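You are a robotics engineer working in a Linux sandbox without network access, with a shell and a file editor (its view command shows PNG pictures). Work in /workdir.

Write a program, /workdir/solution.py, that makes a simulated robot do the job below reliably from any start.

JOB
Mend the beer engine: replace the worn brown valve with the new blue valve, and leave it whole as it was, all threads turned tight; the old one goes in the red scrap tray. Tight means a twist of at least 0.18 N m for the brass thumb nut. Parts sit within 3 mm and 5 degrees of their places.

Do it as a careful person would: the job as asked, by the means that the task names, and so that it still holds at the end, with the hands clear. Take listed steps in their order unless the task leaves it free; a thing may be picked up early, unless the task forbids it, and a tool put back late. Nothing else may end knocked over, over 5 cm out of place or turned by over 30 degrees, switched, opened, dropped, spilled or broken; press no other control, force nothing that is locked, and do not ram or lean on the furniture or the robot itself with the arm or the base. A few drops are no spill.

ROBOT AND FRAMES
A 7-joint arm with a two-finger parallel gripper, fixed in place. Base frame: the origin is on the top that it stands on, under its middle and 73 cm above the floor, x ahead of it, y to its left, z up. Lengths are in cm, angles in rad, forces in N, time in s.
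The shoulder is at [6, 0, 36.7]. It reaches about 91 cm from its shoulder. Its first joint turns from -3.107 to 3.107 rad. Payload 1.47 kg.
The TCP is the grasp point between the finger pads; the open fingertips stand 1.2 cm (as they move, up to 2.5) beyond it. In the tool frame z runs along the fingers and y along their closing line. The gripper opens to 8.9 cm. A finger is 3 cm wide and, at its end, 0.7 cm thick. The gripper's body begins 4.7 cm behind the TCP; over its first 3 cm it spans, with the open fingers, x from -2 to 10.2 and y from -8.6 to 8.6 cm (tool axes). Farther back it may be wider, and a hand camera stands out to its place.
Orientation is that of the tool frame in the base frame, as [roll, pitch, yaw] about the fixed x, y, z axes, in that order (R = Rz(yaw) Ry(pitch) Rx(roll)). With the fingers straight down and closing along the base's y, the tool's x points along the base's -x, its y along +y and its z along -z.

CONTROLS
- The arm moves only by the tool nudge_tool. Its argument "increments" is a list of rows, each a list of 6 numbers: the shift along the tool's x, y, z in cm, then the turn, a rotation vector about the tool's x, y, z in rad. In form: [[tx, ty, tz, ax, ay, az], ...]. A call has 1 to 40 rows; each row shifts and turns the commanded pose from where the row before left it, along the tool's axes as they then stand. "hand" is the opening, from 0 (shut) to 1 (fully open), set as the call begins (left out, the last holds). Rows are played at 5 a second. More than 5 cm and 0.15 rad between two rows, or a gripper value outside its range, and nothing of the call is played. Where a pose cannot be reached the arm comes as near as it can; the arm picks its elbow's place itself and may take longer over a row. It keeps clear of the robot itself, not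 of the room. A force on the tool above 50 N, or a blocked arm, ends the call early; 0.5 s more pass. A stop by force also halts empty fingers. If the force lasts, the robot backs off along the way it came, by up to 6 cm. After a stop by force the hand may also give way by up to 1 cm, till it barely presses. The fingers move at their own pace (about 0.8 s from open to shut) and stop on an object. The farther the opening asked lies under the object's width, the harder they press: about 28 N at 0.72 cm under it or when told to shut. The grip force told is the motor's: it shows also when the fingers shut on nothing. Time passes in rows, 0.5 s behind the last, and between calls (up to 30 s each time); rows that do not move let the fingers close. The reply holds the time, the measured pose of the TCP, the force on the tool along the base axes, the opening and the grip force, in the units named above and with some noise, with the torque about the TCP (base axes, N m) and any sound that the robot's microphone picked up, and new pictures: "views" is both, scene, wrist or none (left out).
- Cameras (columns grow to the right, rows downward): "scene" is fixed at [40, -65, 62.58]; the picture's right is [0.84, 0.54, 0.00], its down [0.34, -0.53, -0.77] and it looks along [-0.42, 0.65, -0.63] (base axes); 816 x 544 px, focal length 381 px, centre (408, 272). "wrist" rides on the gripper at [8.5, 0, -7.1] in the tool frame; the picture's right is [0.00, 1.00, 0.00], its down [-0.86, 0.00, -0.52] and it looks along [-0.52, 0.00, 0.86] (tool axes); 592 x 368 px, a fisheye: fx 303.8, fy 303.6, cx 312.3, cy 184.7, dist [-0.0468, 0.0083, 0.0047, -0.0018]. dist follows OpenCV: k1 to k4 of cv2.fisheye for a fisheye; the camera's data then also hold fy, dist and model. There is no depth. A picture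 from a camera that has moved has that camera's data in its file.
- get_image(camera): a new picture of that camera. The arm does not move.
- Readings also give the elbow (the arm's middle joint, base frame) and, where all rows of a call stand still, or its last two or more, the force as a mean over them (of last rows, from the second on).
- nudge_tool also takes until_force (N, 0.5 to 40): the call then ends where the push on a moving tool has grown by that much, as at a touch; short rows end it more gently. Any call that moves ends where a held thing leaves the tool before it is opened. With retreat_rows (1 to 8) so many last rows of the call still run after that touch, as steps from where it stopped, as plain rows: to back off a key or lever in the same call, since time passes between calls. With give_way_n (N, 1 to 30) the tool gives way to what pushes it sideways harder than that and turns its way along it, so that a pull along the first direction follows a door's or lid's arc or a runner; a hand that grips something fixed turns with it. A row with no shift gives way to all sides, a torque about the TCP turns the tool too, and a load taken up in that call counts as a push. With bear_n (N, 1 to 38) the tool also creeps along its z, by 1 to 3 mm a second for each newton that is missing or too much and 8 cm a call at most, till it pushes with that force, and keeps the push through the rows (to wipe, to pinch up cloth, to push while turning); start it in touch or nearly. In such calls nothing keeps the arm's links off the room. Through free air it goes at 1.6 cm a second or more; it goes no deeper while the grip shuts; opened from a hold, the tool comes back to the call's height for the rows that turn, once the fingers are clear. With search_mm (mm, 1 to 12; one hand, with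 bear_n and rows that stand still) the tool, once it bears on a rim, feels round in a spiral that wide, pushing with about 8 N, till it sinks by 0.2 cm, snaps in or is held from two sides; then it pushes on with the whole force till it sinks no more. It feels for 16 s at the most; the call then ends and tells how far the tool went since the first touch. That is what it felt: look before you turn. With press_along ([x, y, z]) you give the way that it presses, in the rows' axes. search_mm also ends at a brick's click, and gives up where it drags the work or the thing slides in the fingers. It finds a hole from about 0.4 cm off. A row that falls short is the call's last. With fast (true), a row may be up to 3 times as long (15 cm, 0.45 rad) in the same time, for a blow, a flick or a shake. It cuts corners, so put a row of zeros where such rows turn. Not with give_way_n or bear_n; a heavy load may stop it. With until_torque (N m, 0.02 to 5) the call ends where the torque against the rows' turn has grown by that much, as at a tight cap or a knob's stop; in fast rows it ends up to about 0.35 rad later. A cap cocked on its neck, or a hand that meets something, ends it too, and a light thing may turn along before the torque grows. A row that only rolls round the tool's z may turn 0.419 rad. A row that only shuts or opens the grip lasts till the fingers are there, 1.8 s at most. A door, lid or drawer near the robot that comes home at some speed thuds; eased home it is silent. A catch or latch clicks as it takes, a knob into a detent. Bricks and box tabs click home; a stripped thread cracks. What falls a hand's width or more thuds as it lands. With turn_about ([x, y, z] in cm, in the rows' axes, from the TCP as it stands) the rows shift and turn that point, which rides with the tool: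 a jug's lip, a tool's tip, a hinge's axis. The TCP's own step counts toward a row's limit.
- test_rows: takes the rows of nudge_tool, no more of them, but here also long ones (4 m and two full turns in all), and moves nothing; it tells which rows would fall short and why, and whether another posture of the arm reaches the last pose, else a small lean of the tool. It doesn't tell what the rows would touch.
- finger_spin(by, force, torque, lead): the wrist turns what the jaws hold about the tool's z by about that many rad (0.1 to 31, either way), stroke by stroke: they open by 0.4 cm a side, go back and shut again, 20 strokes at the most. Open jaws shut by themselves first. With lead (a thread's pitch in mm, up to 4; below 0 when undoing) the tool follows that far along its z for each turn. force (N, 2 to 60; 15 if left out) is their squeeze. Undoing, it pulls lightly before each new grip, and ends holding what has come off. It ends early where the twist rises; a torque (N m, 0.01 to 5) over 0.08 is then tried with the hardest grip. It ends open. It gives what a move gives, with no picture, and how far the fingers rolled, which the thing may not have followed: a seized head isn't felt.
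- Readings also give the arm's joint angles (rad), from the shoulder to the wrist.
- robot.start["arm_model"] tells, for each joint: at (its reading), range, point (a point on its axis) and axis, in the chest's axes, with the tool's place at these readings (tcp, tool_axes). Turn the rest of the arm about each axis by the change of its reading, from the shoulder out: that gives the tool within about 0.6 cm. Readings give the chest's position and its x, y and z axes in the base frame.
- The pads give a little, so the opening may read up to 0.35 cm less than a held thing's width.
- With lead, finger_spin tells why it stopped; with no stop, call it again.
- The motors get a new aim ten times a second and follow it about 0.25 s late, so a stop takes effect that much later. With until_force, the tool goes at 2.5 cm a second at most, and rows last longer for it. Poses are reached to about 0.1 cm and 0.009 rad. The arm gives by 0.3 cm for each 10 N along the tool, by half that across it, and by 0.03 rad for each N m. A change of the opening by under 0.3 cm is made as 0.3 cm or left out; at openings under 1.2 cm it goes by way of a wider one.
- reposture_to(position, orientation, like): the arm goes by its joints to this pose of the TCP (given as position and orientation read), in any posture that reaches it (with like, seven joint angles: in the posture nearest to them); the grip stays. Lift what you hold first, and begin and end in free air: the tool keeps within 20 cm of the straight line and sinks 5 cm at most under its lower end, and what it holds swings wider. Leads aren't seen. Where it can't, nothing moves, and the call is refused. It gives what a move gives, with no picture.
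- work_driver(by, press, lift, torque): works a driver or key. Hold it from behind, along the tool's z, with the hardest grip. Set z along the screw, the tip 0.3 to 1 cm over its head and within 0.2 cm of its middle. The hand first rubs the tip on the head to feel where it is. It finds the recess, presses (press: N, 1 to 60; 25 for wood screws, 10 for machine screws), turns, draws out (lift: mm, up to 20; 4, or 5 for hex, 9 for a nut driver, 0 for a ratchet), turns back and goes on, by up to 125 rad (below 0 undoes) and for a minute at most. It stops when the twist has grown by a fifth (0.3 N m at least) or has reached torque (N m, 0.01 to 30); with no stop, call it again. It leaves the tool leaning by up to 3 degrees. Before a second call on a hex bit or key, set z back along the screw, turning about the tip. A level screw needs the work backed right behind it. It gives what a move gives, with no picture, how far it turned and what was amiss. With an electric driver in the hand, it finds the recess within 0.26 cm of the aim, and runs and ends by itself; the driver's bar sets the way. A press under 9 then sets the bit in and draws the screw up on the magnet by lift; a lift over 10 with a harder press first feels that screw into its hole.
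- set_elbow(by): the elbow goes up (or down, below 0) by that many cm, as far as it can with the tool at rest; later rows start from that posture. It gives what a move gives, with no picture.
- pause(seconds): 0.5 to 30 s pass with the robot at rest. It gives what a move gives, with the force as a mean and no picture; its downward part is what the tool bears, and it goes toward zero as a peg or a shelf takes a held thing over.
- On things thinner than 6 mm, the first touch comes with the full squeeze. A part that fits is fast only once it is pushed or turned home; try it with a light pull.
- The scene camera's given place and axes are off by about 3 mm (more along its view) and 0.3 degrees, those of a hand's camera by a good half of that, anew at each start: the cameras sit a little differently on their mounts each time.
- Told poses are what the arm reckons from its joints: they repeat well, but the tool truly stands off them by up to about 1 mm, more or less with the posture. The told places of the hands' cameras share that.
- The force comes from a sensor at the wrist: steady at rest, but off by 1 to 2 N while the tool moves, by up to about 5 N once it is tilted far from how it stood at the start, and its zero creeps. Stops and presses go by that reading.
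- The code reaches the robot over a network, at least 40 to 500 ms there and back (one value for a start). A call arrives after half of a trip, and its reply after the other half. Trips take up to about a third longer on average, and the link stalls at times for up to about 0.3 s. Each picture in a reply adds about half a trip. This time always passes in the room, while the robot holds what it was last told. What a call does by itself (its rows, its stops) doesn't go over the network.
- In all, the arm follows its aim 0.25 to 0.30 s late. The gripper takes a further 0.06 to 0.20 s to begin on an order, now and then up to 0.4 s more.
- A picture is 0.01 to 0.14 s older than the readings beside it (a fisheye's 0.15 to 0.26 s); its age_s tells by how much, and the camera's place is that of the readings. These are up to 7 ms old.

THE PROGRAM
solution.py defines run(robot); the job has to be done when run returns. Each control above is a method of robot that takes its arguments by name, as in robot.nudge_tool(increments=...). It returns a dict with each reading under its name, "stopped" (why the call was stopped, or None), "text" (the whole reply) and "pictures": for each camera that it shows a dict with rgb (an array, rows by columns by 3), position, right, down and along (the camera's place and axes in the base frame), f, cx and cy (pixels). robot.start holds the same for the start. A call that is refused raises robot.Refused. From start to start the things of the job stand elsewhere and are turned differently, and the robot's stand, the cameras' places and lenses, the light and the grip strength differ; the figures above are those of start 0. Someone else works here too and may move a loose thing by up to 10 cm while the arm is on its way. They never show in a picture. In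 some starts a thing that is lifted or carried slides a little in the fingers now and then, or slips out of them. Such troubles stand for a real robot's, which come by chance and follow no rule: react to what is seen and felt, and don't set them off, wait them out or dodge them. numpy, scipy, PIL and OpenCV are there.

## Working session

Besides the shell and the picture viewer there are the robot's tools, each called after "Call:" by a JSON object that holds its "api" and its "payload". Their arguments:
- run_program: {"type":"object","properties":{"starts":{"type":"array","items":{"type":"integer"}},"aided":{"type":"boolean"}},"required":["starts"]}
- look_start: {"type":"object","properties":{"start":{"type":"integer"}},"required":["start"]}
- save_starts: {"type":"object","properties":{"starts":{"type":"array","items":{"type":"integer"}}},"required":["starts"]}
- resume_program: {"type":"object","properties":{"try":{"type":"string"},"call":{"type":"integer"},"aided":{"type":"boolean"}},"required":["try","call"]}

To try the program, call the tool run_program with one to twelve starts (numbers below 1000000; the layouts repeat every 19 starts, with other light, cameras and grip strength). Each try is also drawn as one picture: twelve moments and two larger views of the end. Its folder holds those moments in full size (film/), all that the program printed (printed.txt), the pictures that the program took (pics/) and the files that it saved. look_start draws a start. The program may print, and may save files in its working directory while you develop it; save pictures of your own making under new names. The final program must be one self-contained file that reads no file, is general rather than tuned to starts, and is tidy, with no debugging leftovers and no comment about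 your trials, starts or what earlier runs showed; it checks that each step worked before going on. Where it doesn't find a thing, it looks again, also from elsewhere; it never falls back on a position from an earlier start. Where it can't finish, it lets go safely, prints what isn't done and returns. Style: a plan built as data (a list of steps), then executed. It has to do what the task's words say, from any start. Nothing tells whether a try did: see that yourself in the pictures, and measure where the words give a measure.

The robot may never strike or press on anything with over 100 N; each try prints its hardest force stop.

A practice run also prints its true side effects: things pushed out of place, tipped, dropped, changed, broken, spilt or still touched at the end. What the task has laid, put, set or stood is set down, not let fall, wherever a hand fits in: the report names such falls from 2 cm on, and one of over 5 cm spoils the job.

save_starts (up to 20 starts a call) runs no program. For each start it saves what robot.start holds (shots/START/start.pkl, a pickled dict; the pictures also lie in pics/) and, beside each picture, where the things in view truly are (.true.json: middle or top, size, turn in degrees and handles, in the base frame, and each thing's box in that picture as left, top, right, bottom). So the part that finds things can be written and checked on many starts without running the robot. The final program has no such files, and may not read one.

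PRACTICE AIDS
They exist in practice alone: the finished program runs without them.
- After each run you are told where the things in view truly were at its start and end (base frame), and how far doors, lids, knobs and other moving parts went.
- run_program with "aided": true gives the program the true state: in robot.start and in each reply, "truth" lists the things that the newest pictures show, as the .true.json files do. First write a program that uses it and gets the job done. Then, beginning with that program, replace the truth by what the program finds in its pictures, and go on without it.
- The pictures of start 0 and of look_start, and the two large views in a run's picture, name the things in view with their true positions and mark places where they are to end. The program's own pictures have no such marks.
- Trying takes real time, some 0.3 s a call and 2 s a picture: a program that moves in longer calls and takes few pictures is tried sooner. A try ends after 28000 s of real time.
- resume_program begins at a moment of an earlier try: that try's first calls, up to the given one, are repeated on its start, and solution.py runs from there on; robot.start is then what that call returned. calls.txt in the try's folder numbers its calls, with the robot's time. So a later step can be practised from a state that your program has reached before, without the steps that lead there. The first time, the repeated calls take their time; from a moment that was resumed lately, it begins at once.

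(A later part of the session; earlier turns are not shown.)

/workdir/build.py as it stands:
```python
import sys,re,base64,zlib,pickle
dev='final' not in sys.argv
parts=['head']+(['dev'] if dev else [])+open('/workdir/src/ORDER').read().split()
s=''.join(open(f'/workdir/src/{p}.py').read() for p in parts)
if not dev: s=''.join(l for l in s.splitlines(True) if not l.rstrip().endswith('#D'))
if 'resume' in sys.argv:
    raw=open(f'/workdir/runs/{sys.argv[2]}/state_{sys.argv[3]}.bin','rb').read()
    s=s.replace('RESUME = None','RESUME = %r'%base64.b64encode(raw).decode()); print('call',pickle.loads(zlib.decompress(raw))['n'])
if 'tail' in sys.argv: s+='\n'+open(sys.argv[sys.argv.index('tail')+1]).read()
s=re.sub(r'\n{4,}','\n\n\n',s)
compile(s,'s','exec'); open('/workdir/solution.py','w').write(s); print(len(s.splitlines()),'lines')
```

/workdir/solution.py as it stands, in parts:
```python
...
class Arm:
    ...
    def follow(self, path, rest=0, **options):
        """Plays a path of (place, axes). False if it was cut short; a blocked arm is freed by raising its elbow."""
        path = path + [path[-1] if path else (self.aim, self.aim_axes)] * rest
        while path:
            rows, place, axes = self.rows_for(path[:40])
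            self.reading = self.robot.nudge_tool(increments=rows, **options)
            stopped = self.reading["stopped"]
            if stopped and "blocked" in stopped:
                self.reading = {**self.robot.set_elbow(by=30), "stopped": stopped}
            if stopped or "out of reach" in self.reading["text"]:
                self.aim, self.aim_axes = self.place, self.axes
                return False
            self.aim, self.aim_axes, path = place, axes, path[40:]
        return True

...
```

Call:
{"api": "run_program", "payload": {"starts": [512,513,514,515,516,517,518,519,520,521,522,523], "aided": false}}

```text
start 512: the program ran to its end; ended at 1359 s after 888 calls; force stops 0; side effects: none; picture: runs/076_start512/film.png
truly, at the start (base frame, cm): blue valve middle [39.8, -28.0, 1.2], turned -70.0 degrees; clear barrel middle [21.7, -20.7, 6.2], turned -45.0 degrees; piston middle [21.7, -20.7, 8.7], turned -45.0 degrees; top plate middle [21.7, -20.7, 11.4], turned -45.0 degrees; brass thumb nut middle [18.5, -17.5, 12.1], turned -45.0 degrees; brass thumb nut middle [25.0, -24.0, 12.1], turned -45.0 degrees; scrap tray top [35.6, -39.4, 0.4], turned 83.0 degrees; red scrap tray middle [35.6, -39.4, 1.4], turned 83.0 degrees
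truly, at the end (base frame, cm): clear barrel middle [21.7, -20.7, 6.2], turned -15.0 degrees; piston middle [21.7, -20.8, 8.7], turned -45.0 degrees; top plate middle [21.7, -20.8, 11.4], turned -45.0 degrees; brass thumb nut middle [18.5, -17.5, 12.2], turned 16.0 degrees; brass thumb nut middle [25.0, -24.0, 12.2], turned 45.0 degrees; worn brown valve middle [35.7, -39.4, 1.6], turned -21.0 degrees; scrap tray top [35.6, -39.4, 0.4], turned 83.0 degrees; leaflet middle [42.5, -8.1, 13.3], turned -44.0 degrees; red scrap tray middle [35.6, -39.4, 1.4], turned 83.0 degrees
The beer engine is mended.

start 513: the program ran to its end; ended at 1350 s after 937 calls; force stops 0; side effects: none; picture: runs/076_start513/film.png
truly, at the start (base frame, cm): blue valve middle [4.4, -20.5, 1.2], turned -26.0 degrees; clear barrel middle [5.7, -35.0, 6.2], turned -90.0 degrees; piston middle [5.7, -35.0, 8.7], turned -90.0 degrees; top plate middle [5.7, -35.0, 11.4], turned -90.0 degrees; brass thumb nut middle [5.7, -30.4, 12.1], turned -90.0 degrees; brass thumb nut middle [5.7, -39.6, 12.1], turned -90.0 degrees; scrap tray top [4.9, -52.2, 0.4], turned -2.0 degrees; red scrap tray middle [4.9, -52.2, 1.4], turned -2.0 degrees; leaflet middle [29.4, -42.2, 13.3], turned -88.0 degrees
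truly, at the end (base frame, cm): clear barrel middle [5.7, -35.0, 6.2], turned -90.0 degrees; piston middle [5.7, -35.0, 8.7], turned -90.0 degrees; top plate middle [5.7, -35.0, 11.4], turned -90.0 degrees; brass thumb nut middle [5.7, -30.4, 12.2], turned -88.0 degrees; brass thumb nut middle [5.7, -39.6, 12.2], turned -8.0 degrees; worn brown valve middle [5.0, -52.2, 1.6], turned -106.0 degrees; scrap tray top [4.9, -52.2, 0.4], turned -2.0 degrees; leaflet middle [29.4, -42.2, 13.3], turned -88.0 degrees; red scrap tray middle [4.9, -52.2, 1.4], turned -2.0 degrees
The beer engine is mended.

start 514: the program ran to its end; ended at 1295 s after 857 calls; force stops 0; side effects: none; picture: runs/076_start514/film.png
truly, at the start (base frame, cm): blue valve middle [36.8, 30.3, 1.2], turned 14.0 degrees; clear barrel middle [20.7, 28.8, 6.2], turned 45.0 degrees; piston middle [20.7, 28.8, 8.7], turned 45.0 degrees; top plate middle [20.7, 28.8, 11.4], turned 45.0 degrees; brass thumb nut middle [17.5, 25.5, 12.1], turned 45.0 degrees; brass thumb nut middle [24.0, 32.0, 12.1], turned 45.0 degrees; scrap tray top [37.4, 43.6, 0.4], turned -25.0 degrees; red scrap tray middle [37.4, 43.6, 1.4], turned -25.0 degrees; leaflet middle [8.1, 47.6, 13.3], turned 52.0 degrees
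truly, at the end (base frame, cm): clear barrel middle [20.7, 28.8, 6.2], turned 75.0 degrees; piston middle [20.7, 28.8, 8.7], turned 46.0 degrees; top plate middle [20.8, 28.8, 11.4], turned 45.0 degrees; brass thumb nut middle [17.5, 25.5, 12.2], turned 84.0 degrees; brass thumb nut middle [24.0, 32.0, 12.2], turned 119.0 degrees; worn brown valve middle [37.3, 43.8, 1.6], turned 51.0 degrees; scrap tray top [37.4, 43.6, 0.4], turned -25.0 degrees; leaflet middle [8.1, 47.6, 13.3], turned 52.0 degrees; red scrap tray middle [37.4, 43.6, 1.4], turned -25.0 degrees
The beer engine is mended.

start 515: the program ran to its end; ended at 1583 s after 950 calls; force stops 0; side effects: none; picture: runs/076_start515/film.png
truly, at the start (base frame, cm): blue valve middle [38.4, -16.0, 1.2], turned -164.0 degrees; clear barrel middle [28.8, -20.7, 6.2], turned -45.0 degrees; piston middle [28.8, -20.7, 8.7], turned -45.0 degrees; top plate middle [28.8, -20.7, 11.4], turned -45.0 degrees; brass thumb nut middle [25.5, -17.5, 12.1], turned -45.0 degrees; brass thumb nut middle [32.0, -24.0, 12.1], turned -45.0 degrees; scrap tray top [51.1, -38.0, 0.4], turned -45.0 degrees; leaflet middle [41.4, 0.0, 13.3], turned -45.0 degrees
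truly, at the end (base frame, cm): clear barrel middle [28.8, -20.8, 6.2], turned -45.0 degrees; piston middle [28.8, -20.7, 8.7], turned -45.0 degrees; top plate middle [28.8, -20.7, 11.4], turned -45.0 degrees; brass thumb nut middle [25.5, -17.5, 12.2], turned 14.0 degrees; brass thumb nut middle [32.0, -24.0, 12.2], turned 33.0 degrees; worn brown valve middle [51.0, -38.1, 1.6], turned -59.0 degrees; scrap tray top [51.1, -38.0, 0.4], turned -45.0 degrees; leaflet middle [41.4, 0.0, 13.3], turned -45.0 degrees; red scrap tray middle [51.1, -38.0, 1.4], turned -45.0 degrees
The beer engine is mended.

start 516: the program ran to its end; ended at 1439 s after 1030 calls; force stops 0; side effects: none; picture: runs/076_start516/film.png
truly, at the start (base frame, cm): blue valve middle [28.9, -22.7, 1.2], turned 151.0 degrees; clear barrel middle [24.3, -35.0, 6.2], turned 90.0 degrees; piston middle [24.3, -35.0, 8.7], turned 90.0 degrees; top plate middle [24.3, -35.0, 11.4], turned 90.0 degrees; brass thumb nut middle [24.3, -39.6, 12.1], turned 90.0 degrees; brass thumb nut middle [24.3, -30.4, 12.1], turned 90.0 degrees; scrap tray top [22.9, -12.0, 0.4], turned 146.0 degrees; leaflet middle [2.4, -39.9, 13.3], turned 94.0 degrees
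truly, at the end (base frame, cm): clear barrel middle [24.3, -35.1, 6.2], turned 90.0 degrees; piston middle [24.3, -35.0, 8.7], turned 90.0 degrees; top plate middle [24.3, -35.1, 11.4], turned 90.0 degrees; brass thumb nut middle [24.3, -39.6, 12.2], turned -152.0 degrees; brass thumb nut middle [24.3, -30.4, 12.2], turned 130.0 degrees; worn brown valve middle [24.7, -14.5, 1.6], turned 132.0 degrees; scrap tray top [22.9, -12.0, 0.4], turned 146.0 degrees; leaflet middle [2.4, -39.9, 13.3], turned 94.0 degrees; red scrap tray middle [22.9, -12.0, 1.4], turned 146.0 degrees
truly, parts that move: orange gas valve turns from 0 (shut) to 90 (open) degrees: 0 at the start, 0 to 0 on the way, 0 at the end
The beer engine is mended.

start 517: the program ran to its end; ended at 1716 s after 1050 calls; force stops 0; side effects: none; picture: runs/076_start517/film.png
truly, at the start (base frame, cm): blue valve middle [51.0, 2.3, 1.2], turned -24.0 degrees; clear barrel middle [35.0, 5.7, 6.2], turned 0.0 degrees; piston middle [35.0, 5.7, 8.7], turned 0.0 degrees; top plate middle [35.0, 5.7, 11.4], turned 0.0 degrees; brass thumb nut middle [30.4, 5.7, 12.1], turned 0.0 degrees; brass thumb nut middle [39.6, 5.7, 12.1], turned 0.0 degrees; scrap tray top [63.0, 9.2, 0.4], turned 0.0 degrees
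truly, at the end (base frame, cm): clear barrel middle [35.2, 5.7, 6.2], turned 0.0 degrees; piston middle [35.1, 5.7, 8.7], turned 0.0 degrees; top plate middle [35.0, 5.7, 11.4], turned 0.0 degrees; brass thumb nut middle [30.4, 5.7, 12.2], turned 66.0 degrees; brass thumb nut middle [39.6, 5.7, 12.2], turned 143.0 degrees; worn brown valve middle [63.1, 9.3, 1.6], turned -13.0 degrees; scrap tray top [63.0, 9.2, 0.4], turned 0.0 degrees; leaflet middle [41.8, 30.6, 13.3], turned -1.0 degrees; red scrap tray middle [63.0, 9.2, 1.4], turned 0.0 degrees
Trying again: the far nut slipped out of the fingers.
The beer engine is mended.

start 518: the program ran to its end; ended at 1372 s after 945 calls; force stops 0; side effects: none; picture: runs/076_start518/film.png
truly, at the start (base frame, cm): blue valve middle [50.7, -2.3, 1.2], turned -97.0 degrees; clear barrel middle [30.0, 5.7, 6.2], turned 0.0 degrees; piston middle [30.0, 5.7, 8.7], turned 0.0 degrees; top plate middle [30.0, 5.7, 11.4], turned 0.0 degrees; brass thumb nut middle [25.4, 5.7, 12.1], turned 0.0 degrees; brass thumb nut middle [34.6, 5.7, 12.1], turned 0.0 degrees; scrap tray top [55.3, 9.7, 0.4], turned -17.0 degrees; red scrap tray middle [55.3, 9.7, 1.4], turned -17.0 degrees
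truly, at the end (base frame, cm): clear barrel middle [30.0, 5.7, 6.2], turned 0.0 degrees; piston middle [30.0, 5.7, 8.7], turned 0.0 degrees; top plate middle [30.1, 5.7, 11.4], turned 0.0 degrees; brass thumb nut middle [25.4, 5.7, 12.2], turned 50.0 degrees; brass thumb nut middle [34.6, 5.7, 12.2], turned 78.0 degrees; worn brown valve middle [55.8, 9.6, 1.6], turned -31.0 degrees; scrap tray top [55.3, 9.7, 0.4], turned -17.0 degrees; leaflet middle [35.2, 27.9, 13.3], turned 1.0 degrees; red scrap tray middle [55.3, 9.7, 1.4], turned -17.0 degrees
The beer engine is mended.

start 519: the program ran to its end; ended at 1311 s after 954 calls; force stops 0; side effects: none; picture: runs/076_start519/film.png
truly, at the start (base frame, cm): blue valve middle [42.4, -30.8, 1.2], turned 2.0 degrees; clear barrel middle [28.8, -20.7, 6.2], turned -45.0 degrees; piston middle [28.8, -20.7, 8.7], turned -45.0 degrees; top plate middle [28.8, -20.7, 11.4], turned -45.0 degrees; brass thumb nut middle [25.5, -17.5, 12.1], turned -45.0 degrees; brass thumb nut middle [32.0, -24.0, 12.1], turned -45.0 degrees; scrap tray top [51.1, -38.0, 0.4], turned -45.0 degrees; leaflet middle [39.4, -1.6, 13.3], turned -54.0 degrees
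truly, at the end (base frame, cm): clear barrel middle [28.9, -20.8, 6.2], turned -45.0 degrees; piston middle [28.8, -20.8, 8.7], turned -45.0 degrees; top plate middle [28.8, -20.7, 11.4], turned -45.0 degrees; brass thumb nut middle [25.5, -17.5, 12.1], turned -21.0 degrees; brass thumb nut middle [32.0, -24.0, 12.1], turned -13.0 degrees; worn brown valve middle [51.4, -38.3, 1.6], turned -59.0 degrees; scrap tray top [51.1, -38.0, 0.4], turned -45.0 degrees; leaflet middle [39.4, -1.6, 13.3], turned -54.0 degrees; red scrap tray middle [51.1, -38.0, 1.4], turned -45.0 degrees
The beer engine is mended.

start 520: the program ran to its end; ended at 1615 s after 1005 calls; force stops 0; side effects: none; picture: runs/076_start520/film.png
truly, at the start (base frame, cm): blue valve middle [48.0, -1.6, 1.2], turned 95.0 degrees; clear barrel middle [35.0, 5.7, 6.2], turned 0.0 degrees; piston middle [35.0, 5.7, 8.7], turned 0.0 degrees; top plate middle [35.0, 5.7, 11.4], turned 0.0 degrees; brass thumb nut middle [30.4, 5.7, 12.1], turned 0.0 degrees; brass thumb nut middle [39.6, 5.7, 12.1], turned 0.0 degrees; scrap tray top [57.2, 0.4, 0.4], turned 96.0 degrees; red scrap tray middle [57.2, 0.4, 1.4], turned 96.0 degrees; leaflet middle [43.1, 23.7, 13.3], turned -2.0 degrees
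truly, at the end (base frame, cm): clear barrel middle [35.0, 5.8, 6.2], turned 0.0 degrees; piston middle [35.0, 5.8, 8.7], turned 0.0 degrees; top plate middle [35.0, 5.8, 11.4], turned 0.0 degrees; brass thumb nut middle [30.4, 5.7, 12.1], turned 21.0 degrees; brass thumb nut middle [39.6, 5.7, 12.1], turned 64.0 degrees; worn brown valve middle [57.3, 0.4, 1.6], turned -7.0 degrees; scrap tray top [57.2, 0.4, 0.4], turned 96.0 degrees; leaflet middle [43.1, 23.7, 13.3], turned -2.0 degrees; red scrap tray middle [57.2, 0.4, 1.4], turned 96.0 degrees
The beer engine is mended.

start 521: the program ran to its end; ended at 1536 s after 921 calls; force stops 0; side effects: none; picture: runs/076_start521/film.png
truly, at the start (base frame, cm): blue valve middle [36.2, 34.6, 1.2], turned -67.0 degrees; clear barrel middle [24.2, 25.2, 6.2], turned 45.0 degrees; piston middle [24.2, 25.2, 8.7], turned 45.0 degrees; top plate middle [24.2, 25.2, 11.4], turned 45.0 degrees; brass thumb nut middle [21.0, 22.0, 12.1], turned 45.0 degrees; brass thumb nut middle [27.5, 28.5, 12.1], turned 45.0 degrees; scrap tray top [41.6, 47.5, 0.4], turned 45.0 degrees; red scrap tray middle [41.6, 47.5, 1.4], turned 45.0 degrees; leaflet middle [8.6, 41.6, 13.3], turned 45.0 degrees
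truly, at the end (base frame, cm): clear barrel middle [24.2, 25.3, 6.2], turned 44.0 degrees; piston middle [24.2, 25.3, 8.7], turned 46.0 degrees; top plate middle [24.3, 25.3, 11.4], turned 45.0 degrees; brass thumb nut middle [21.0, 22.0, 12.2], turned 98.0 degrees; brass thumb nut middle [27.5, 28.5, 12.2], turned 125.0 degrees; worn brown valve middle [41.6, 47.5, 1.6], turned 31.0 degrees; scrap tray top [41.6, 47.5, 0.4], turned 45.0 degrees; leaflet middle [8.6, 41.6, 13.3], turned 45.0 degrees; red scrap tray middle [41.6, 47.5, 1.4], turned 45.0 degrees
The beer engine is mended.

start 522: the program ran to its end; ended at 1536 s after 913 calls; force stops 0; side effects: none; picture: runs/076_start522/film.png
truly, at the start (base frame, cm): blue valve middle [27.0, 42.4, 1.2], turned -175.0 degrees; clear barrel middle [20.7, 28.8, 6.2], turned 45.0 degrees; piston middle [20.7, 28.8, 8.7], turned 45.0 degrees; top plate middle [20.7, 28.8, 11.4], turned 45.0 degrees; brass thumb nut middle [17.5, 25.5, 12.1], turned 45.0 degrees; brass thumb nut middle [24.0, 32.0, 12.1], turned 45.0 degrees; scrap tray top [36.1, 49.2, 0.4], turned -156.0 degrees; leaflet middle [8.4, 50.6, 13.3], turned 42.0 degrees; red scrap tray middle [36.1, 49.2, 1.4], turned -156.0 degrees
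truly, at the end (base frame, cm): clear barrel middle [20.8, 28.9, 6.2], turned 45.0 degrees; piston middle [20.7, 28.8, 8.7], turned 50.0 degrees; top plate middle [20.7, 28.8, 11.4], turned 44.0 degrees; brass thumb nut middle [17.5, 25.5, 12.1], turned 55.0 degrees; brass thumb nut middle [24.0, 32.0, 12.1], turned 107.0 degrees; worn brown valve middle [35.9, 49.4, 1.6], turned 11.0 degrees; scrap tray top [36.1, 49.2, 0.4], turned -156.0 degrees; leaflet middle [8.4, 50.6, 13.3], turned 42.0 degrees; red scrap tray middle [36.1, 49.2, 1.4], turned -156.0 degrees
The beer engine is mended.

start 523: the program ran to its end; ended at 1708 s after 988 calls; force stops 0; side effects: none; picture: runs/076_start523/film.png
truly, at the start (base frame, cm): blue valve middle [30.8, -9.6, 1.2], turned 142.0 degrees; clear barrel middle [41.9, -7.5, 6.2], turned 135.0 degrees; piston middle [41.9, -7.5, 8.7], turned 135.0 degrees; top plate middle [41.9, -7.5, 11.4], turned 135.0 degrees; brass thumb nut middle [45.2, -10.8, 12.1], turned 135.0 degrees; brass thumb nut middle [38.7, -4.3, 12.1], turned 135.0 degrees; scrap tray top [26.6, 5.8, 0.4], turned -28.0 degrees; red scrap tray middle [26.6, 5.8, 1.4], turned -28.0 degrees
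truly, at the end (base frame, cm): clear barrel middle [42.0, -7.6, 6.2], turned 136.0 degrees; piston middle [42.0, -7.6, 8.7], turned 135.0 degrees; top plate middle [42.0, -7.6, 11.4], turned 135.0 degrees; brass thumb nut middle [45.2, -10.8, 12.2], turned -177.0 degrees; brass thumb nut middle [38.7, -4.3, 12.2], turned 163.0 degrees; worn brown valve middle [30.1, 4.1, 1.6], turned 141.0 degrees; scrap tray top [26.6, 5.8, 0.4], turned -28.0 degrees; leaflet middle [28.7, -26.9, 13.3], turned 134.0 degrees; red scrap tray middle [26.6, 5.8, 1.4], turned -28.0 degrees
truly, parts that move: orange gas valve turns from 0 (shut) to 90 (open) degrees: 0 at the start, 0 to 0 on the way, 0 at the end
Trying again: the top plate slipped out of the fingers.
Trying again: the old valve slipped out of the fingers.
The beer engine is mended.
```

```bash
cd /workdir && cmp solution.py tmp/final_076.py && echo same; ls runs | tail -3; ls runs/076_start523 runs/076_start523/film
```

```text
same
076_start521
076_start522
076_start523
runs/076_start523:
calls.txt
film
film.png
pics
printed.txt
solution.py

runs/076_start523/film:
00_0s.png
01_68s.png
02_107s.png
03_182s.png
04_253s.png
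05_389s.png
06_574s.png
07_832s.png
08_976s.png
09_1205s.png
10_1409s.png
11_1708s.png
```

View /workdir/runs/076_start523/film.png

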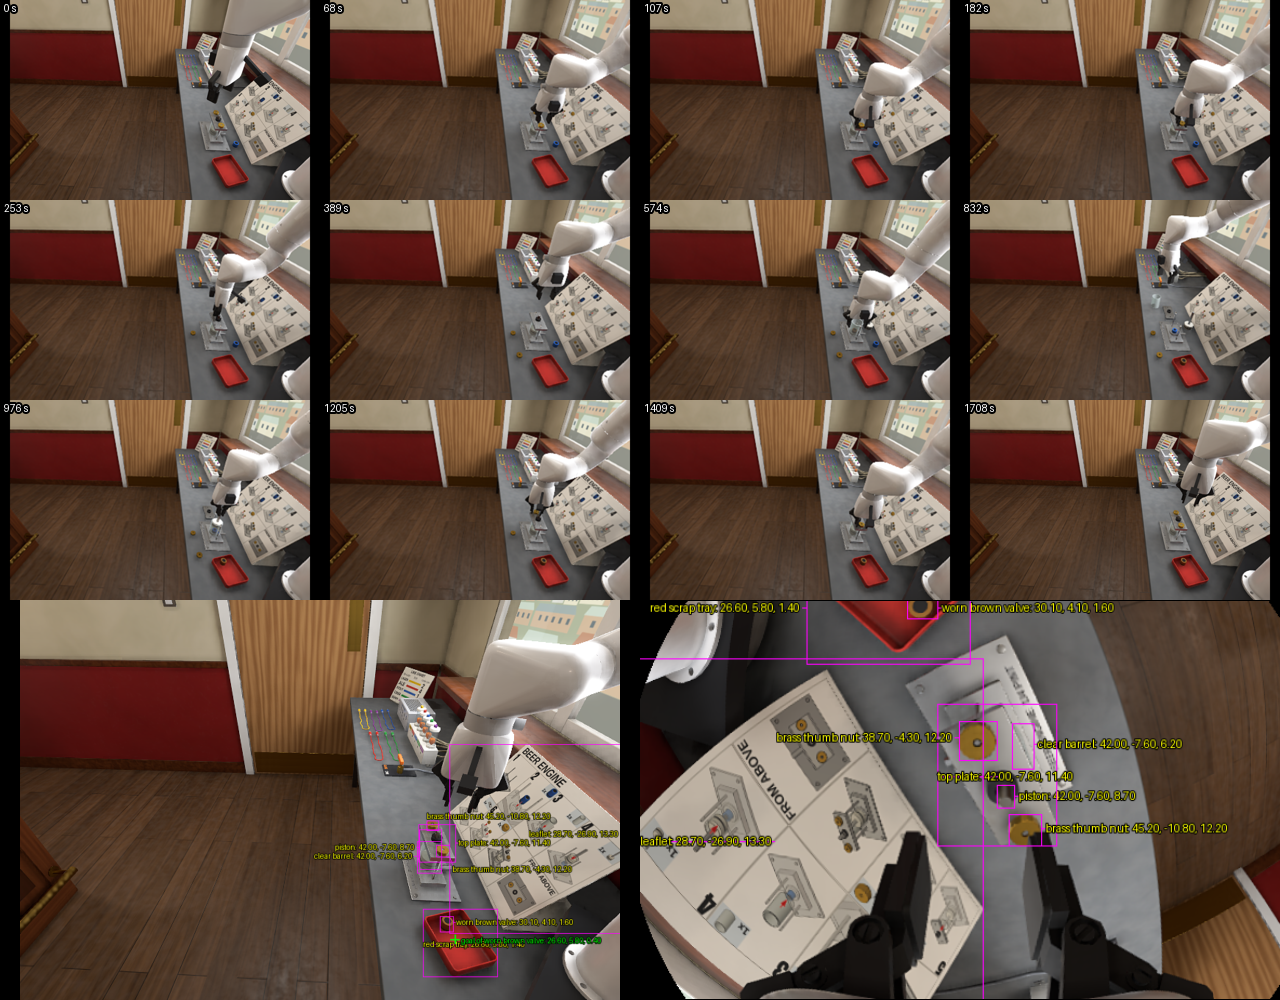

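Call:
{"api": "run_program", "payload": {"starts": [524,525,526,527,528,529,530,531,532,533,534,535], "aided": false}}

```text
start 524: the program ran to its end; ended at 1535 s after 1013 calls; force stops 0; side effects: none; picture: runs/077_start524/film.png
truly, at the start (base frame, cm): blue valve middle [26.9, 36.6, 1.2], turned 77.0 degrees; clear barrel middle [20.7, 21.7, 6.2], turned 45.0 degrees; piston middle [20.7, 21.7, 8.7], turned 45.0 degrees; top plate middle [20.7, 21.7, 11.4], turned 45.0 degrees; brass thumb nut middle [17.5, 18.5, 12.1], turned 45.0 degrees; brass thumb nut middle [24.0, 25.0, 12.1], turned 45.0 degrees; scrap tray top [38.0, 44.0, 0.4], turned 45.0 degrees; red scrap tray middle [38.0, 44.0, 1.4], turned 45.0 degrees; leaflet middle [8.5, 42.6, 13.3], turned 44.0 degrees
truly, at the end (base frame, cm): clear barrel middle [20.8, 21.7, 6.2], turned 55.0 degrees; piston middle [20.8, 21.8, 8.7], turned 45.0 degrees; top plate middle [20.8, 21.7, 11.4], turned 45.0 degrees; brass thumb nut middle [17.5, 18.5, 12.2], turned 97.0 degrees; brass thumb nut middle [24.0, 25.0, 12.2], turned 120.0 degrees; worn brown valve middle [37.9, 44.1, 1.6], turned 31.0 degrees; scrap tray top [38.0, 44.0, 0.4], turned 45.0 degrees; leaflet middle [8.5, 42.6, 13.3], turned 44.0 degrees; red scrap tray middle [38.0, 44.0, 1.4], turned 45.0 degrees
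The beer engine is mended.

start 525: the program ran to its end; ended at 1411 s after 956 calls; force stops 0; side effects: none; picture: runs/077_start525/film.png
truly, at the start (base frame, cm): blue valve middle [23.7, -21.0, 1.2], turned -73.0 degrees; clear barrel middle [24.3, -35.0, 6.2], turned 90.0 degrees; piston middle [24.3, -35.0, 8.7], turned 90.0 degrees; top plate middle [24.3, -35.0, 11.4], turned 90.0 degrees; brass thumb nut middle [24.3, -39.6, 12.1], turned 90.0 degrees; brass thumb nut middle [24.3, -30.4, 12.1], turned 90.0 degrees; scrap tray top [25.6, -9.2, 0.4], turned 106.0 degrees; red scrap tray middle [25.6, -9.2, 1.4], turned 106.0 degrees
truly, at the end (base frame, cm): clear barrel middle [24.3, -34.9, 6.2], turned 90.0 degrees; piston middle [24.3, -35.0, 8.7], turned 89.0 degrees; top plate middle [24.3, -35.0, 11.4], turned 90.0 degrees; brass thumb nut middle [24.3, -39.6, 12.2], turned 146.0 degrees; brass thumb nut middle [24.3, -30.4, 12.2], turned 118.0 degrees; worn brown valve middle [26.6, -11.3, 1.6], turned 93.0 degrees; scrap tray top [25.6, -9.2, 0.4], turned 106.0 degrees; leaflet middle [2.6, -35.6, 13.3], turned 87.0 degrees; red scrap tray middle [25.6, -9.2, 1.4], turned 106.0 degrees
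truly, parts that move: orange gas valve turns from 0 (shut) to 90 (open) degrees: 0 at the start, 0 to 0 on the way, 0 at the end
The beer engine is mended.

start 526: the program ran to its end; ended at 1404 s after 986 calls; force stops 0; side effects: none; picture: runs/077_start526/film.png
truly, at the start (base frame, cm): blue valve middle [15.3, 36.4, 1.2], turned 161.0 degrees; clear barrel middle [20.7, 28.8, 6.2], turned 45.0 degrees; piston middle [20.7, 28.8, 8.7], turned 45.0 degrees; top plate middle [20.7, 28.8, 11.4], turned 45.0 degrees; brass thumb nut middle [17.5, 25.5, 12.1], turned 45.0 degrees; brass thumb nut middle [24.0, 32.0, 12.1], turned 45.0 degrees; scrap tray top [38.0, 51.1, 0.4], turned 45.0 degrees; leaflet middle [3.1, 43.2, 13.3], turned 46.0 degrees; red scrap tray middle [38.0, 51.1, 1.4], turned 45.0 degrees
truly, at the end (base frame, cm): clear barrel middle [20.7, 28.8, 6.2], turned 45.0 degrees; piston middle [20.7, 28.8, 8.7], turned 45.0 degrees; top plate middle [20.8, 28.8, 11.4], turned 45.0 degrees; brass thumb nut middle [17.5, 25.5, 12.2], turned 73.0 degrees; brass thumb nut middle [24.0, 32.0, 12.2], turned 130.0 degrees; worn brown valve middle [38.3, 51.3, 1.6], turned 32.0 degrees; scrap tray top [38.0, 51.1, 0.4], turned 45.0 degrees; leaflet middle [3.1, 43.2, 13.3], turned 46.0 degrees; red scrap tray middle [38.0, 51.1, 1.4], turned 45.0 degrees
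The beer engine is mended.

start 527: the program ran to its end; ended at 1495 s after 952 calls; force stops 0; side effects: none; picture: runs/077_start527/film.png
truly, at the start (base frame, cm): blue valve middle [32.1, -35.6, 1.2], turned 45.0 degrees; clear barrel middle [28.8, -20.7, 6.2], turned -45.0 degrees; piston middle [28.8, -20.7, 8.7], turned -45.0 degrees; top plate middle [28.8, -20.7, 11.4], turned -45.0 degrees; brass thumb nut middle [25.5, -17.5, 12.1], turned -45.0 degrees; brass thumb nut middle [32.0, -24.0, 12.1], turned -45.0 degrees; scrap tray top [51.1, -38.0, 0.4], turned -45.0 degrees
truly, at the end (base frame, cm): clear barrel middle [28.9, -20.8, 6.2], turned -45.0 degrees; piston middle [28.9, -20.8, 8.7], turned -45.0 degrees; top plate middle [28.8, -20.8, 11.4], turned -45.0 degrees; brass thumb nut middle [25.5, -17.5, 12.2], turned 11.0 degrees; brass thumb nut middle [32.0, -24.0, 12.2], turned 42.0 degrees; worn brown valve middle [51.1, -38.1, 1.6], turned -59.0 degrees; scrap tray top [51.1, -38.0, 0.4], turned -45.0 degrees; leaflet middle [45.7, -4.5, 13.3], turned -41.0 degrees; red scrap tray middle [51.1, -38.0, 1.4], turned -45.0 degrees
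The beer engine is mended.

start 528: the program ran to its end; ended at 1530 s after 908 calls; force stops 0; side effects: none; picture: runs/077_start528/film.png
truly, at the start (base frame, cm): blue valve middle [14.5, -43.0, 1.2], turned 42.0 degrees; clear barrel middle [5.7, -35.0, 6.2], turned -90.0 degrees; piston middle [5.7, -35.0, 8.7], turned -90.0 degrees; top plate middle [5.7, -35.0, 11.4], turned -90.0 degrees; brass thumb nut middle [5.7, -30.4, 12.1], turned -90.0 degrees; brass thumb nut middle [5.7, -39.6, 12.1], turned -90.0 degrees; scrap tray top [10.2, -55.2, 0.4], turned 22.0 degrees; red scrap tray middle [10.2, -55.2, 1.4], turned 22.0 degrees; leaflet middle [30.0, -34.5, 13.3], turned -89.0 degrees
truly, at the end (base frame, cm): clear barrel middle [5.7, -34.9, 6.2], turned -90.0 degrees; piston middle [5.7, -35.0, 8.7], turned -90.0 degrees; top plate middle [5.8, -35.1, 11.4], turned -90.0 degrees; brass thumb nut middle [5.7, -30.4, 12.2], turned -79.0 degrees; brass thumb nut middle [5.7, -39.6, 12.2], turned -10.0 degrees; worn brown valve middle [10.3, -55.6, 1.6], turned -81.0 degrees; scrap tray top [10.2, -55.2, 0.4], turned 22.0 degrees; leaflet middle [30.0, -34.5, 13.3], turned -89.0 degrees; red scrap tray middle [10.2, -55.2, 1.4], turned 22.0 degrees
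truly, parts that move: orange gas valve turns from 0 (shut) to 90 (open) degrees: 0 at the start, 0 to 0 on the way, 0 at the end
The beer engine is mended.

start 529: the program ran to its end; ended at 1268 s after 920 calls; force stops 0; side effects: none; picture: runs/077_start529/film.png
truly, at the start (base frame, cm): blue valve middle [33.6, 35.1, 1.2], turned 108.0 degrees; clear barrel middle [20.7, 28.8, 6.2], turned 45.0 degrees; piston middle [20.7, 28.8, 8.7], turned 45.0 degrees; top plate middle [20.7, 28.8, 11.4], turned 45.0 degrees; brass thumb nut middle [17.5, 25.5, 12.1], turned 45.0 degrees; brass thumb nut middle [24.0, 32.0, 12.1], turned 45.0 degrees; scrap tray top [38.7, 46.5, 0.4], turned -106.0 degrees; leaflet middle [5.2, 43.8, 13.3], turned 49.0 degrees; red scrap tray middle [38.7, 46.5, 1.4], turned -106.0 degrees
truly, at the end (base frame, cm): clear barrel middle [20.7, 28.8, 6.2], turned 45.0 degrees; piston middle [20.7, 28.8, 8.7], turned 45.0 degrees; top plate middle [20.7, 28.7, 11.4], turned 44.0 degrees; brass thumb nut middle [17.5, 25.5, 12.2], turned 85.0 degrees; brass thumb nut middle [24.0, 32.0, 12.2], turned 111.0 degrees; worn brown valve middle [38.9, 46.9, 1.6], turned 60.0 degrees; scrap tray top [38.7, 46.5, 0.4], turned -106.0 degrees; leaflet middle [5.2, 43.8, 13.3], turned 49.0 degrees; red scrap tray middle [38.7, 46.5, 1.4], turned -106.0 degrees
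The beer engine is mended.

start 530: the program ran to its end; ended at 1516 s after 1023 calls; force stops 0; side effects: none; picture: runs/077_start530/film.png
truly, at the start (base frame, cm): blue valve middle [14.3, 34.4, 1.2], turned 29.0 degrees; clear barrel middle [20.7, 28.8, 6.2], turned 45.0 degrees; piston middle [20.7, 28.8, 8.7], turned 45.0 degrees; top plate middle [20.7, 28.8, 11.4], turned 45.0 degrees; brass thumb nut middle [17.5, 25.5, 12.1], turned 45.0 degrees; brass thumb nut middle [24.0, 32.0, 12.1], turned 45.0 degrees; scrap tray top [38.0, 51.1, 0.4], turned 45.0 degrees; leaflet middle [4.5, 43.7, 13.3], turned 46.0 degrees; red scrap tray middle [38.0, 51.1, 1.4], turned 45.0 degrees
truly, at the end (base frame, cm): clear barrel middle [20.8, 28.8, 6.2], turned 45.0 degrees; piston middle [20.7, 28.8, 8.7], turned 45.0 degrees; top plate middle [20.7, 28.8, 11.4], turned 45.0 degrees; brass thumb nut middle [17.5, 25.5, 12.2], turned 79.0 degrees; brass thumb nut middle [24.0, 32.0, 12.2], turned 129.0 degrees; worn brown valve middle [38.6, 51.3, 1.6], turned 31.0 degrees; scrap tray top [38.0, 51.1, 0.4], turned 45.0 degrees; leaflet middle [4.5, 43.7, 13.3], turned 46.0 degrees; red scrap tray middle [38.0, 51.1, 1.4], turned 45.0 degrees
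The beer engine is mended.

start 531: the program ran to its end; ended at 1717 s after 998 calls; force stops 0; side effects: none; picture: runs/077_start531/film.png
truly, at the start (base frame, cm): blue valve middle [39.8, -28.0, 1.2], turned -70.0 degrees; clear barrel middle [21.7, -20.7, 6.2], turned -45.0 degrees; piston middle [21.7, -20.7, 8.7], turned -45.0 degrees; top plate middle [21.7, -20.7, 11.4], turned -45.0 degrees; brass thumb nut middle [18.5, -17.5, 12.1], turned -45.0 degrees; brass thumb nut middle [25.0, -24.0, 12.1], turned -45.0 degrees; scrap tray top [35.6, -39.4, 0.4], turned 83.0 degrees; leaflet middle [42.5, -8.1, 13.3], turned -44.0 degrees; red scrap tray middle [35.6, -39.4, 1.4], turned 83.0 degrees
truly, at the end (base frame, cm): clear barrel middle [21.9, -20.8, 6.2], turned -15.0 degrees; piston middle [21.8, -20.7, 8.7], turned -42.0 degrees; top plate middle [21.7, -20.8, 11.4], turned -45.0 degrees; brass thumb nut middle [18.5, -17.5, 12.2], turned 123.0 degrees; brass thumb nut middle [25.0, -24.0, 12.2], turned 43.0 degrees; worn brown valve middle [35.9, -39.5, 1.6], turned -63.0 degrees; scrap tray top [35.6, -39.4, 0.4], turned 83.0 degrees; leaflet middle [42.5, -8.1, 13.3], turned -44.0 degrees; red scrap tray middle [35.6, -39.4, 1.4], turned 83.0 degrees
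Trying again: the top plate slipped out of the fingers.
The beer engine is mended.

start 532: the program ran to its end; ended at 313 s after 173 calls; force stops 0; side effects: none; picture: runs/077_start532/film.png
truly, at the start (base frame, cm): blue valve middle [4.4, -20.5, 1.2], turned -26.0 degrees; clear barrel middle [5.7, -35.0, 6.2], turned -90.0 degrees; piston middle [5.7, -35.0, 8.7], turned -90.0 degrees; top plate middle [5.7, -35.0, 11.4], turned -90.0 degrees; brass thumb nut middle [5.7, -30.4, 12.1], turned -90.0 degrees; brass thumb nut middle [5.7, -39.6, 12.1], turned -90.0 degrees; scrap tray top [4.9, -52.2, 0.4], turned -2.0 degrees; red scrap tray middle [4.9, -52.2, 1.4], turned -2.0 degrees; leaflet middle [29.4, -42.2, 13.3], turned -88.0 degrees
truly, at the end (base frame, cm): blue valve middle [4.4, -20.5, 1.2], turned -26.0 degrees; clear barrel middle [5.7, -35.0, 6.2], turned -90.0 degrees; piston middle [5.7, -35.0, 8.7], turned -90.0 degrees; top plate middle [5.7, -35.0, 11.4], turned -90.0 degrees; brass thumb nut middle [-4.8, -31.5, 0.8], turned -100.0 degrees; brass thumb nut middle [5.7, -39.6, 12.1], turned -90.0 degrees; scrap tray top [4.9, -52.2, 0.4], turned -2.0 degrees; red scrap tray middle [4.9, -52.2, 1.4], turned -2.0 degrees; leaflet middle [29.4, -42.2, 13.3], turned -88.0 degrees
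Trying again: the near nut slipped out of the fingers.
Trying again: the arm cannot get across.
Trying again: the arm cannot get across.
Trying again: the arm cannot get across.
Trying again: the arm cannot get across.
Stopped: row 1 steps farther than a row can; nothing moved. Not done: unscrew near nut; unscrew far nut; remove top plate; remove piston; remove barrel; scrap old valve; fit_valve new valve; fit_barrel barrel; fit_piston piston; fit_plate top plate; run_on far nut; run_on near nut; tighten near nut; tighten far nut; tighten near nut; withdraw

start 533: the program ran to its end; ended at 1533 s after 896 calls; force stops 0; side effects: none; picture: runs/077_start533/film.png
truly, at the start (base frame, cm): blue valve middle [36.8, 30.3, 1.2], turned 14.0 degrees; clear barrel middle [20.7, 28.8, 6.2], turned 45.0 degrees; piston middle [20.7, 28.8, 8.7], turned 45.0 degrees; top plate middle [20.7, 28.8, 11.4], turned 45.0 degrees; brass thumb nut middle [17.5, 25.5, 12.1], turned 45.0 degrees; brass thumb nut middle [24.0, 32.0, 12.1], turned 45.0 degrees; scrap tray top [37.4, 43.6, 0.4], turned -25.0 degrees
truly, at the end (base frame, cm): clear barrel middle [20.7, 28.8, 6.2], turned 26.0 degrees; piston middle [20.8, 28.8, 8.7], turned 46.0 degrees; top plate middle [20.8, 28.7, 11.4], turned 45.0 degrees; brass thumb nut middle [17.5, 25.5, 12.2], turned 66.0 degrees; brass thumb nut middle [24.0, 32.0, 12.2], turned 120.0 degrees; worn brown valve middle [37.6, 43.7, 1.6], turned 51.0 degrees; scrap tray top [37.4, 43.6, 0.4], turned -25.0 degrees; leaflet middle [8.1, 47.6, 13.3], turned 52.0 degrees; red scrap tray middle [37.4, 43.6, 1.4], turned -25.0 degrees
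The beer engine is mended.

start 534: the program ran to its end; ended at 1394 s after 992 calls; force stops 0; side effects: none; picture: runs/077_start534/film.png
truly, at the start (base frame, cm): blue valve middle [38.4, -16.0, 1.2], turned -164.0 degrees; clear barrel middle [28.8, -20.7, 6.2], turned -45.0 degrees; piston middle [28.8, -20.7, 8.7], turned -45.0 degrees; top plate middle [28.8, -20.7, 11.4], turned -45.0 degrees; brass thumb nut middle [25.5, -17.5, 12.1], turned -45.0 degrees; brass thumb nut middle [32.0, -24.0, 12.1], turned -45.0 degrees; scrap tray top [51.1, -38.0, 0.4], turned -45.0 degrees; leaflet middle [41.4, 0.0, 13.3], turned -45.0 degrees
truly, at the end (base frame, cm): clear barrel middle [28.8, -20.7, 6.2], turned -45.0 degrees; piston middle [28.8, -20.7, 8.7], turned -45.0 degrees; top plate middle [28.8, -20.8, 11.4], turned -45.0 degrees; brass thumb nut middle [25.5, -17.5, 12.2], turned -13.0 degrees; brass thumb nut middle [32.0, -24.0, 12.2], turned 34.0 degrees; worn brown valve middle [51.0, -38.3, 1.6], turned -59.0 degrees; scrap tray top [51.1, -38.0, 0.4], turned -45.0 degrees; leaflet middle [41.4, 0.0, 13.3], turned -45.0 degrees; red scrap tray middle [51.1, -38.0, 1.4], turned -45.0 degrees
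Trying again: the near nut slipped out of the fingers.
The beer engine is mended.

start 535: the program ran to its end; ended at 1828 s after 1402 calls; force stops 0; side effects: none; picture: runs/077_start535/film.png
truly, at the start (base frame, cm): blue valve middle [28.9, -22.7, 1.2], turned 151.0 degrees; clear barrel middle [24.3, -35.0, 6.2], turned 90.0 degrees; piston middle [24.3, -35.0, 8.7], turned 90.0 degrees; top plate middle [24.3, -35.0, 11.4], turned 90.0 degrees; brass thumb nut middle [24.3, -39.6, 12.1], turned 90.0 degrees; brass thumb nut middle [24.3, -30.4, 12.1], turned 90.0 degrees; scrap tray top [22.9, -12.0, 0.4], turned 146.0 degrees; red scrap tray middle [22.9, -12.0, 1.4], turned 146.0 degrees
truly, at the end (base frame, cm): clear barrel middle [24.2, -35.1, 6.2], turned 94.0 degrees; piston middle [24.3, -35.0, 8.7], turned 90.0 degrees; top plate middle [24.3, -35.0, 11.4], turned 90.0 degrees; brass thumb nut middle [24.3, -39.6, 12.1], turned 128.0 degrees; brass thumb nut middle [24.3, -30.4, 12.1], turned 28.0 degrees; worn brown valve middle [24.9, -14.5, 1.6], turned 132.0 degrees; scrap tray top [22.9, -12.0, 0.4], turned 146.0 degrees; leaflet middle [2.4, -39.9, 13.3], turned 94.0 degrees; red scrap tray middle [22.9, -12.0, 1.4], turned 146.0 degrees
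truly, parts that move: orange gas valve turns from 0 (shut) to 90 (open) degrees: 0 at the start, 0 to 0 on the way, 0 at the end
Trying again: the near nut slipped out of the fingers.
Trying again: the near nut slipped out of the fingers.
Trying again: the top plate slipped out of the fingers.
The beer engine is mended.
```

```bash
cd /workdir && cmp solution.py tmp/final_076.py && echo same; sed -n 78,175p runs/077_start532/calls.txt | tr '\n' ';' | sed 's/nudge_tool/n/g'; ls runs/077_start532/pics | tail -12
```

```text
same
78 143.4 s n;79 147.0 s n;80 148.1 s n;81 151.2 s n;82 152.9 s n;83 153.8 s n;84 155.4 s n;85 158.9 s n;86 160.5 s n;87 163.6 s n;88 166.5 s n;89 166.7 s get_image;90 167.9 s n;91 168.8 s n;92 169.0 s get_image;93 179.1 s n;94 187.5 s n;95 188.9 s n;96 191.2 s n;97 192.1 s n;98 193.7 s reposture_to;99 195.8 s n;100 197.1 s n;101 197.3 s get_image;102 200.7 s n;103 202.1 s n;104 202.2 s get_image;105 208.5 s n;106 209.8 s n;107 210.0 s get_image;108 218.5 s n;109 220.3 s n;110 220.4 s get_image;111 221.9 s n;112 226.0 s n;113 227.7 s n;114 227.9 s get_image;115 229.3 s n;116 233.4 s n;117 235.2 s n;118 235.3 s get_image;119 238.8 s test_rows;120 239.0 s test_rows;121 239.2 s test_rows;122 239.4 s test_rows;123 239.5 s test_rows;124 240.9 s n;125 244.2 s n;126 245.1 s n;127 250.8 s n;128 251.9 s n;129 253.0 s n;130 254.1 s n;131 255.2 s n;132 256.3 s n;133 257.3 s n;134 259.5 s n;135 260.6 s n;136 261.7 s n;137 262.9 s n;138 264.0 s n;139 265.2 s n;140 266.3 s n;141 267.4 s n;142 268.5 s n;143 269.6 s n;144 270.8 s n;145 272.3 s n;146 278.2 s test_rows;147 278.4 s test_rows;148 281.8 s n;149 287.1 s n;150 288.1 s n;151 289.0 s n;152 290.3 s n;153 292.2 s n;154 293.4 s n;155 294.3 s n;156 296.7 s n;157 298.1 s n;158 299.1 s n;159 300.1 s n;160 301.2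 s n;161 302.2 s n;162 303.2 s n;163 304.2 s n;164 305.1 s n;165 306.1 s n;166 307.1 s n;167 308.1 s n;168 309.1 s n;169 310.0 s n;170 311.0 s n;171 312.0 s n;172 313.2 s n;126_wrist.json
126_wrist.png
130_wrist.json
130_wrist.png
133_wrist.json
133_wrist.png
137_wrist.json
137_wrist.png
141_wrist.json
141_wrist.png
146_wrist.json
146_wrist.png
```

View /workdir/runs/077_start532/film.png

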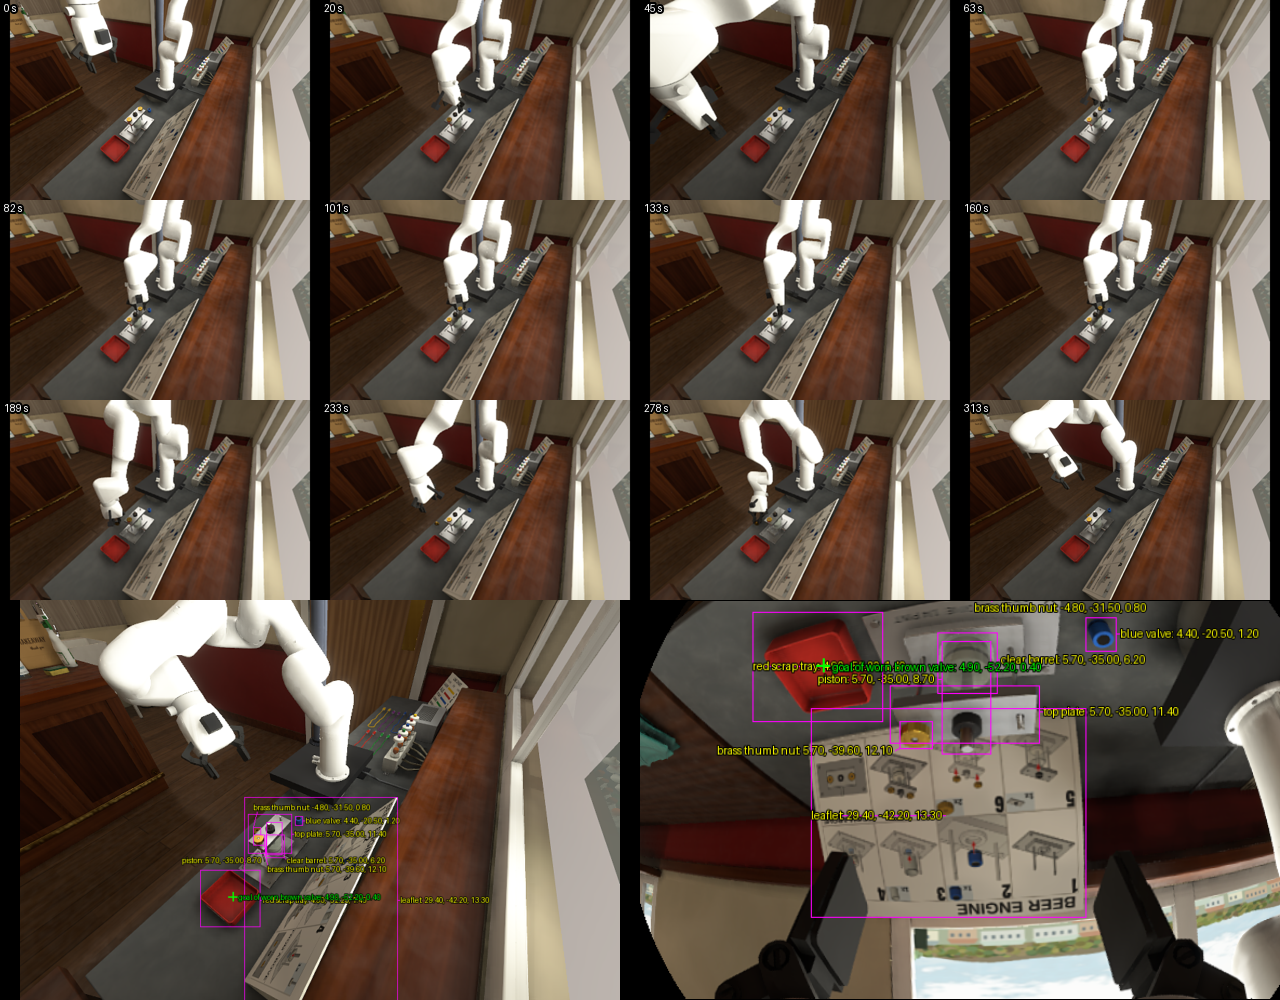

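```bash
cd /workdir && cp -r src tmp/src_076 && python3 build.py
```

```text
2187 lines
```

Call:
{"api": "run_program", "payload": {"starts": [532], "aided": true}}

```text
start 532: the program ran to its end; ended at 1199 s after 732 calls; force stops 0; side effects: none; picture: runs/078_start532/film.png
truly, at the start (base frame, cm): blue valve middle [4.4, -20.5, 1.2], turned -26.0 degrees; clear barrel middle [5.7, -35.0, 6.2], turned -90.0 degrees; piston middle [5.7, -35.0, 8.7], turned -90.0 degrees; top plate middle [5.7, -35.0, 11.4], turned -90.0 degrees; brass thumb nut middle [5.7, -30.4, 12.1], turned -90.0 degrees; brass thumb nut middle [5.7, -39.6, 12.1], turned -90.0 degrees; scrap tray top [4.9, -52.2, 0.4], turned -2.0 degrees; red scrap tray middle [4.9, -52.2, 1.4], turned -2.0 degrees; leaflet middle [29.4, -42.2, 13.3], turned -88.0 degrees
truly, at the end (base frame, cm): clear barrel middle [5.7, -35.0, 6.2], turned -120.0 degrees; piston middle [5.7, -35.0, 8.7], turned -90.0 degrees; top plate middle [5.8, -35.0, 11.4], turned -90.0 degrees; brass thumb nut middle [-4.5, -10.9, 1.4], turned -44.0 degrees; brass thumb nut middle [5.7, -39.6, 12.2], turned 42.0 degrees; worn brown valve middle [5.0, -52.3, 1.6], turned -106.0 degrees; scrap tray top [4.9, -52.2, 0.4], turned -2.0 degrees
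Trying again: the near nut slipped out of the fingers.
Trying again: there is no room to grip the near nut.
Trying again: there is no room to grip the near nut.
Trying again: there is no room to grip the near nut.
Trying again: there is no room to grip the near nut.
Trying again: there is no room to grip the near nut.
Stopped: there is no room to grip the near nut. Not done: run_on near nut; tighten near nut; tighten far nut; tighten near nut; withdraw
```

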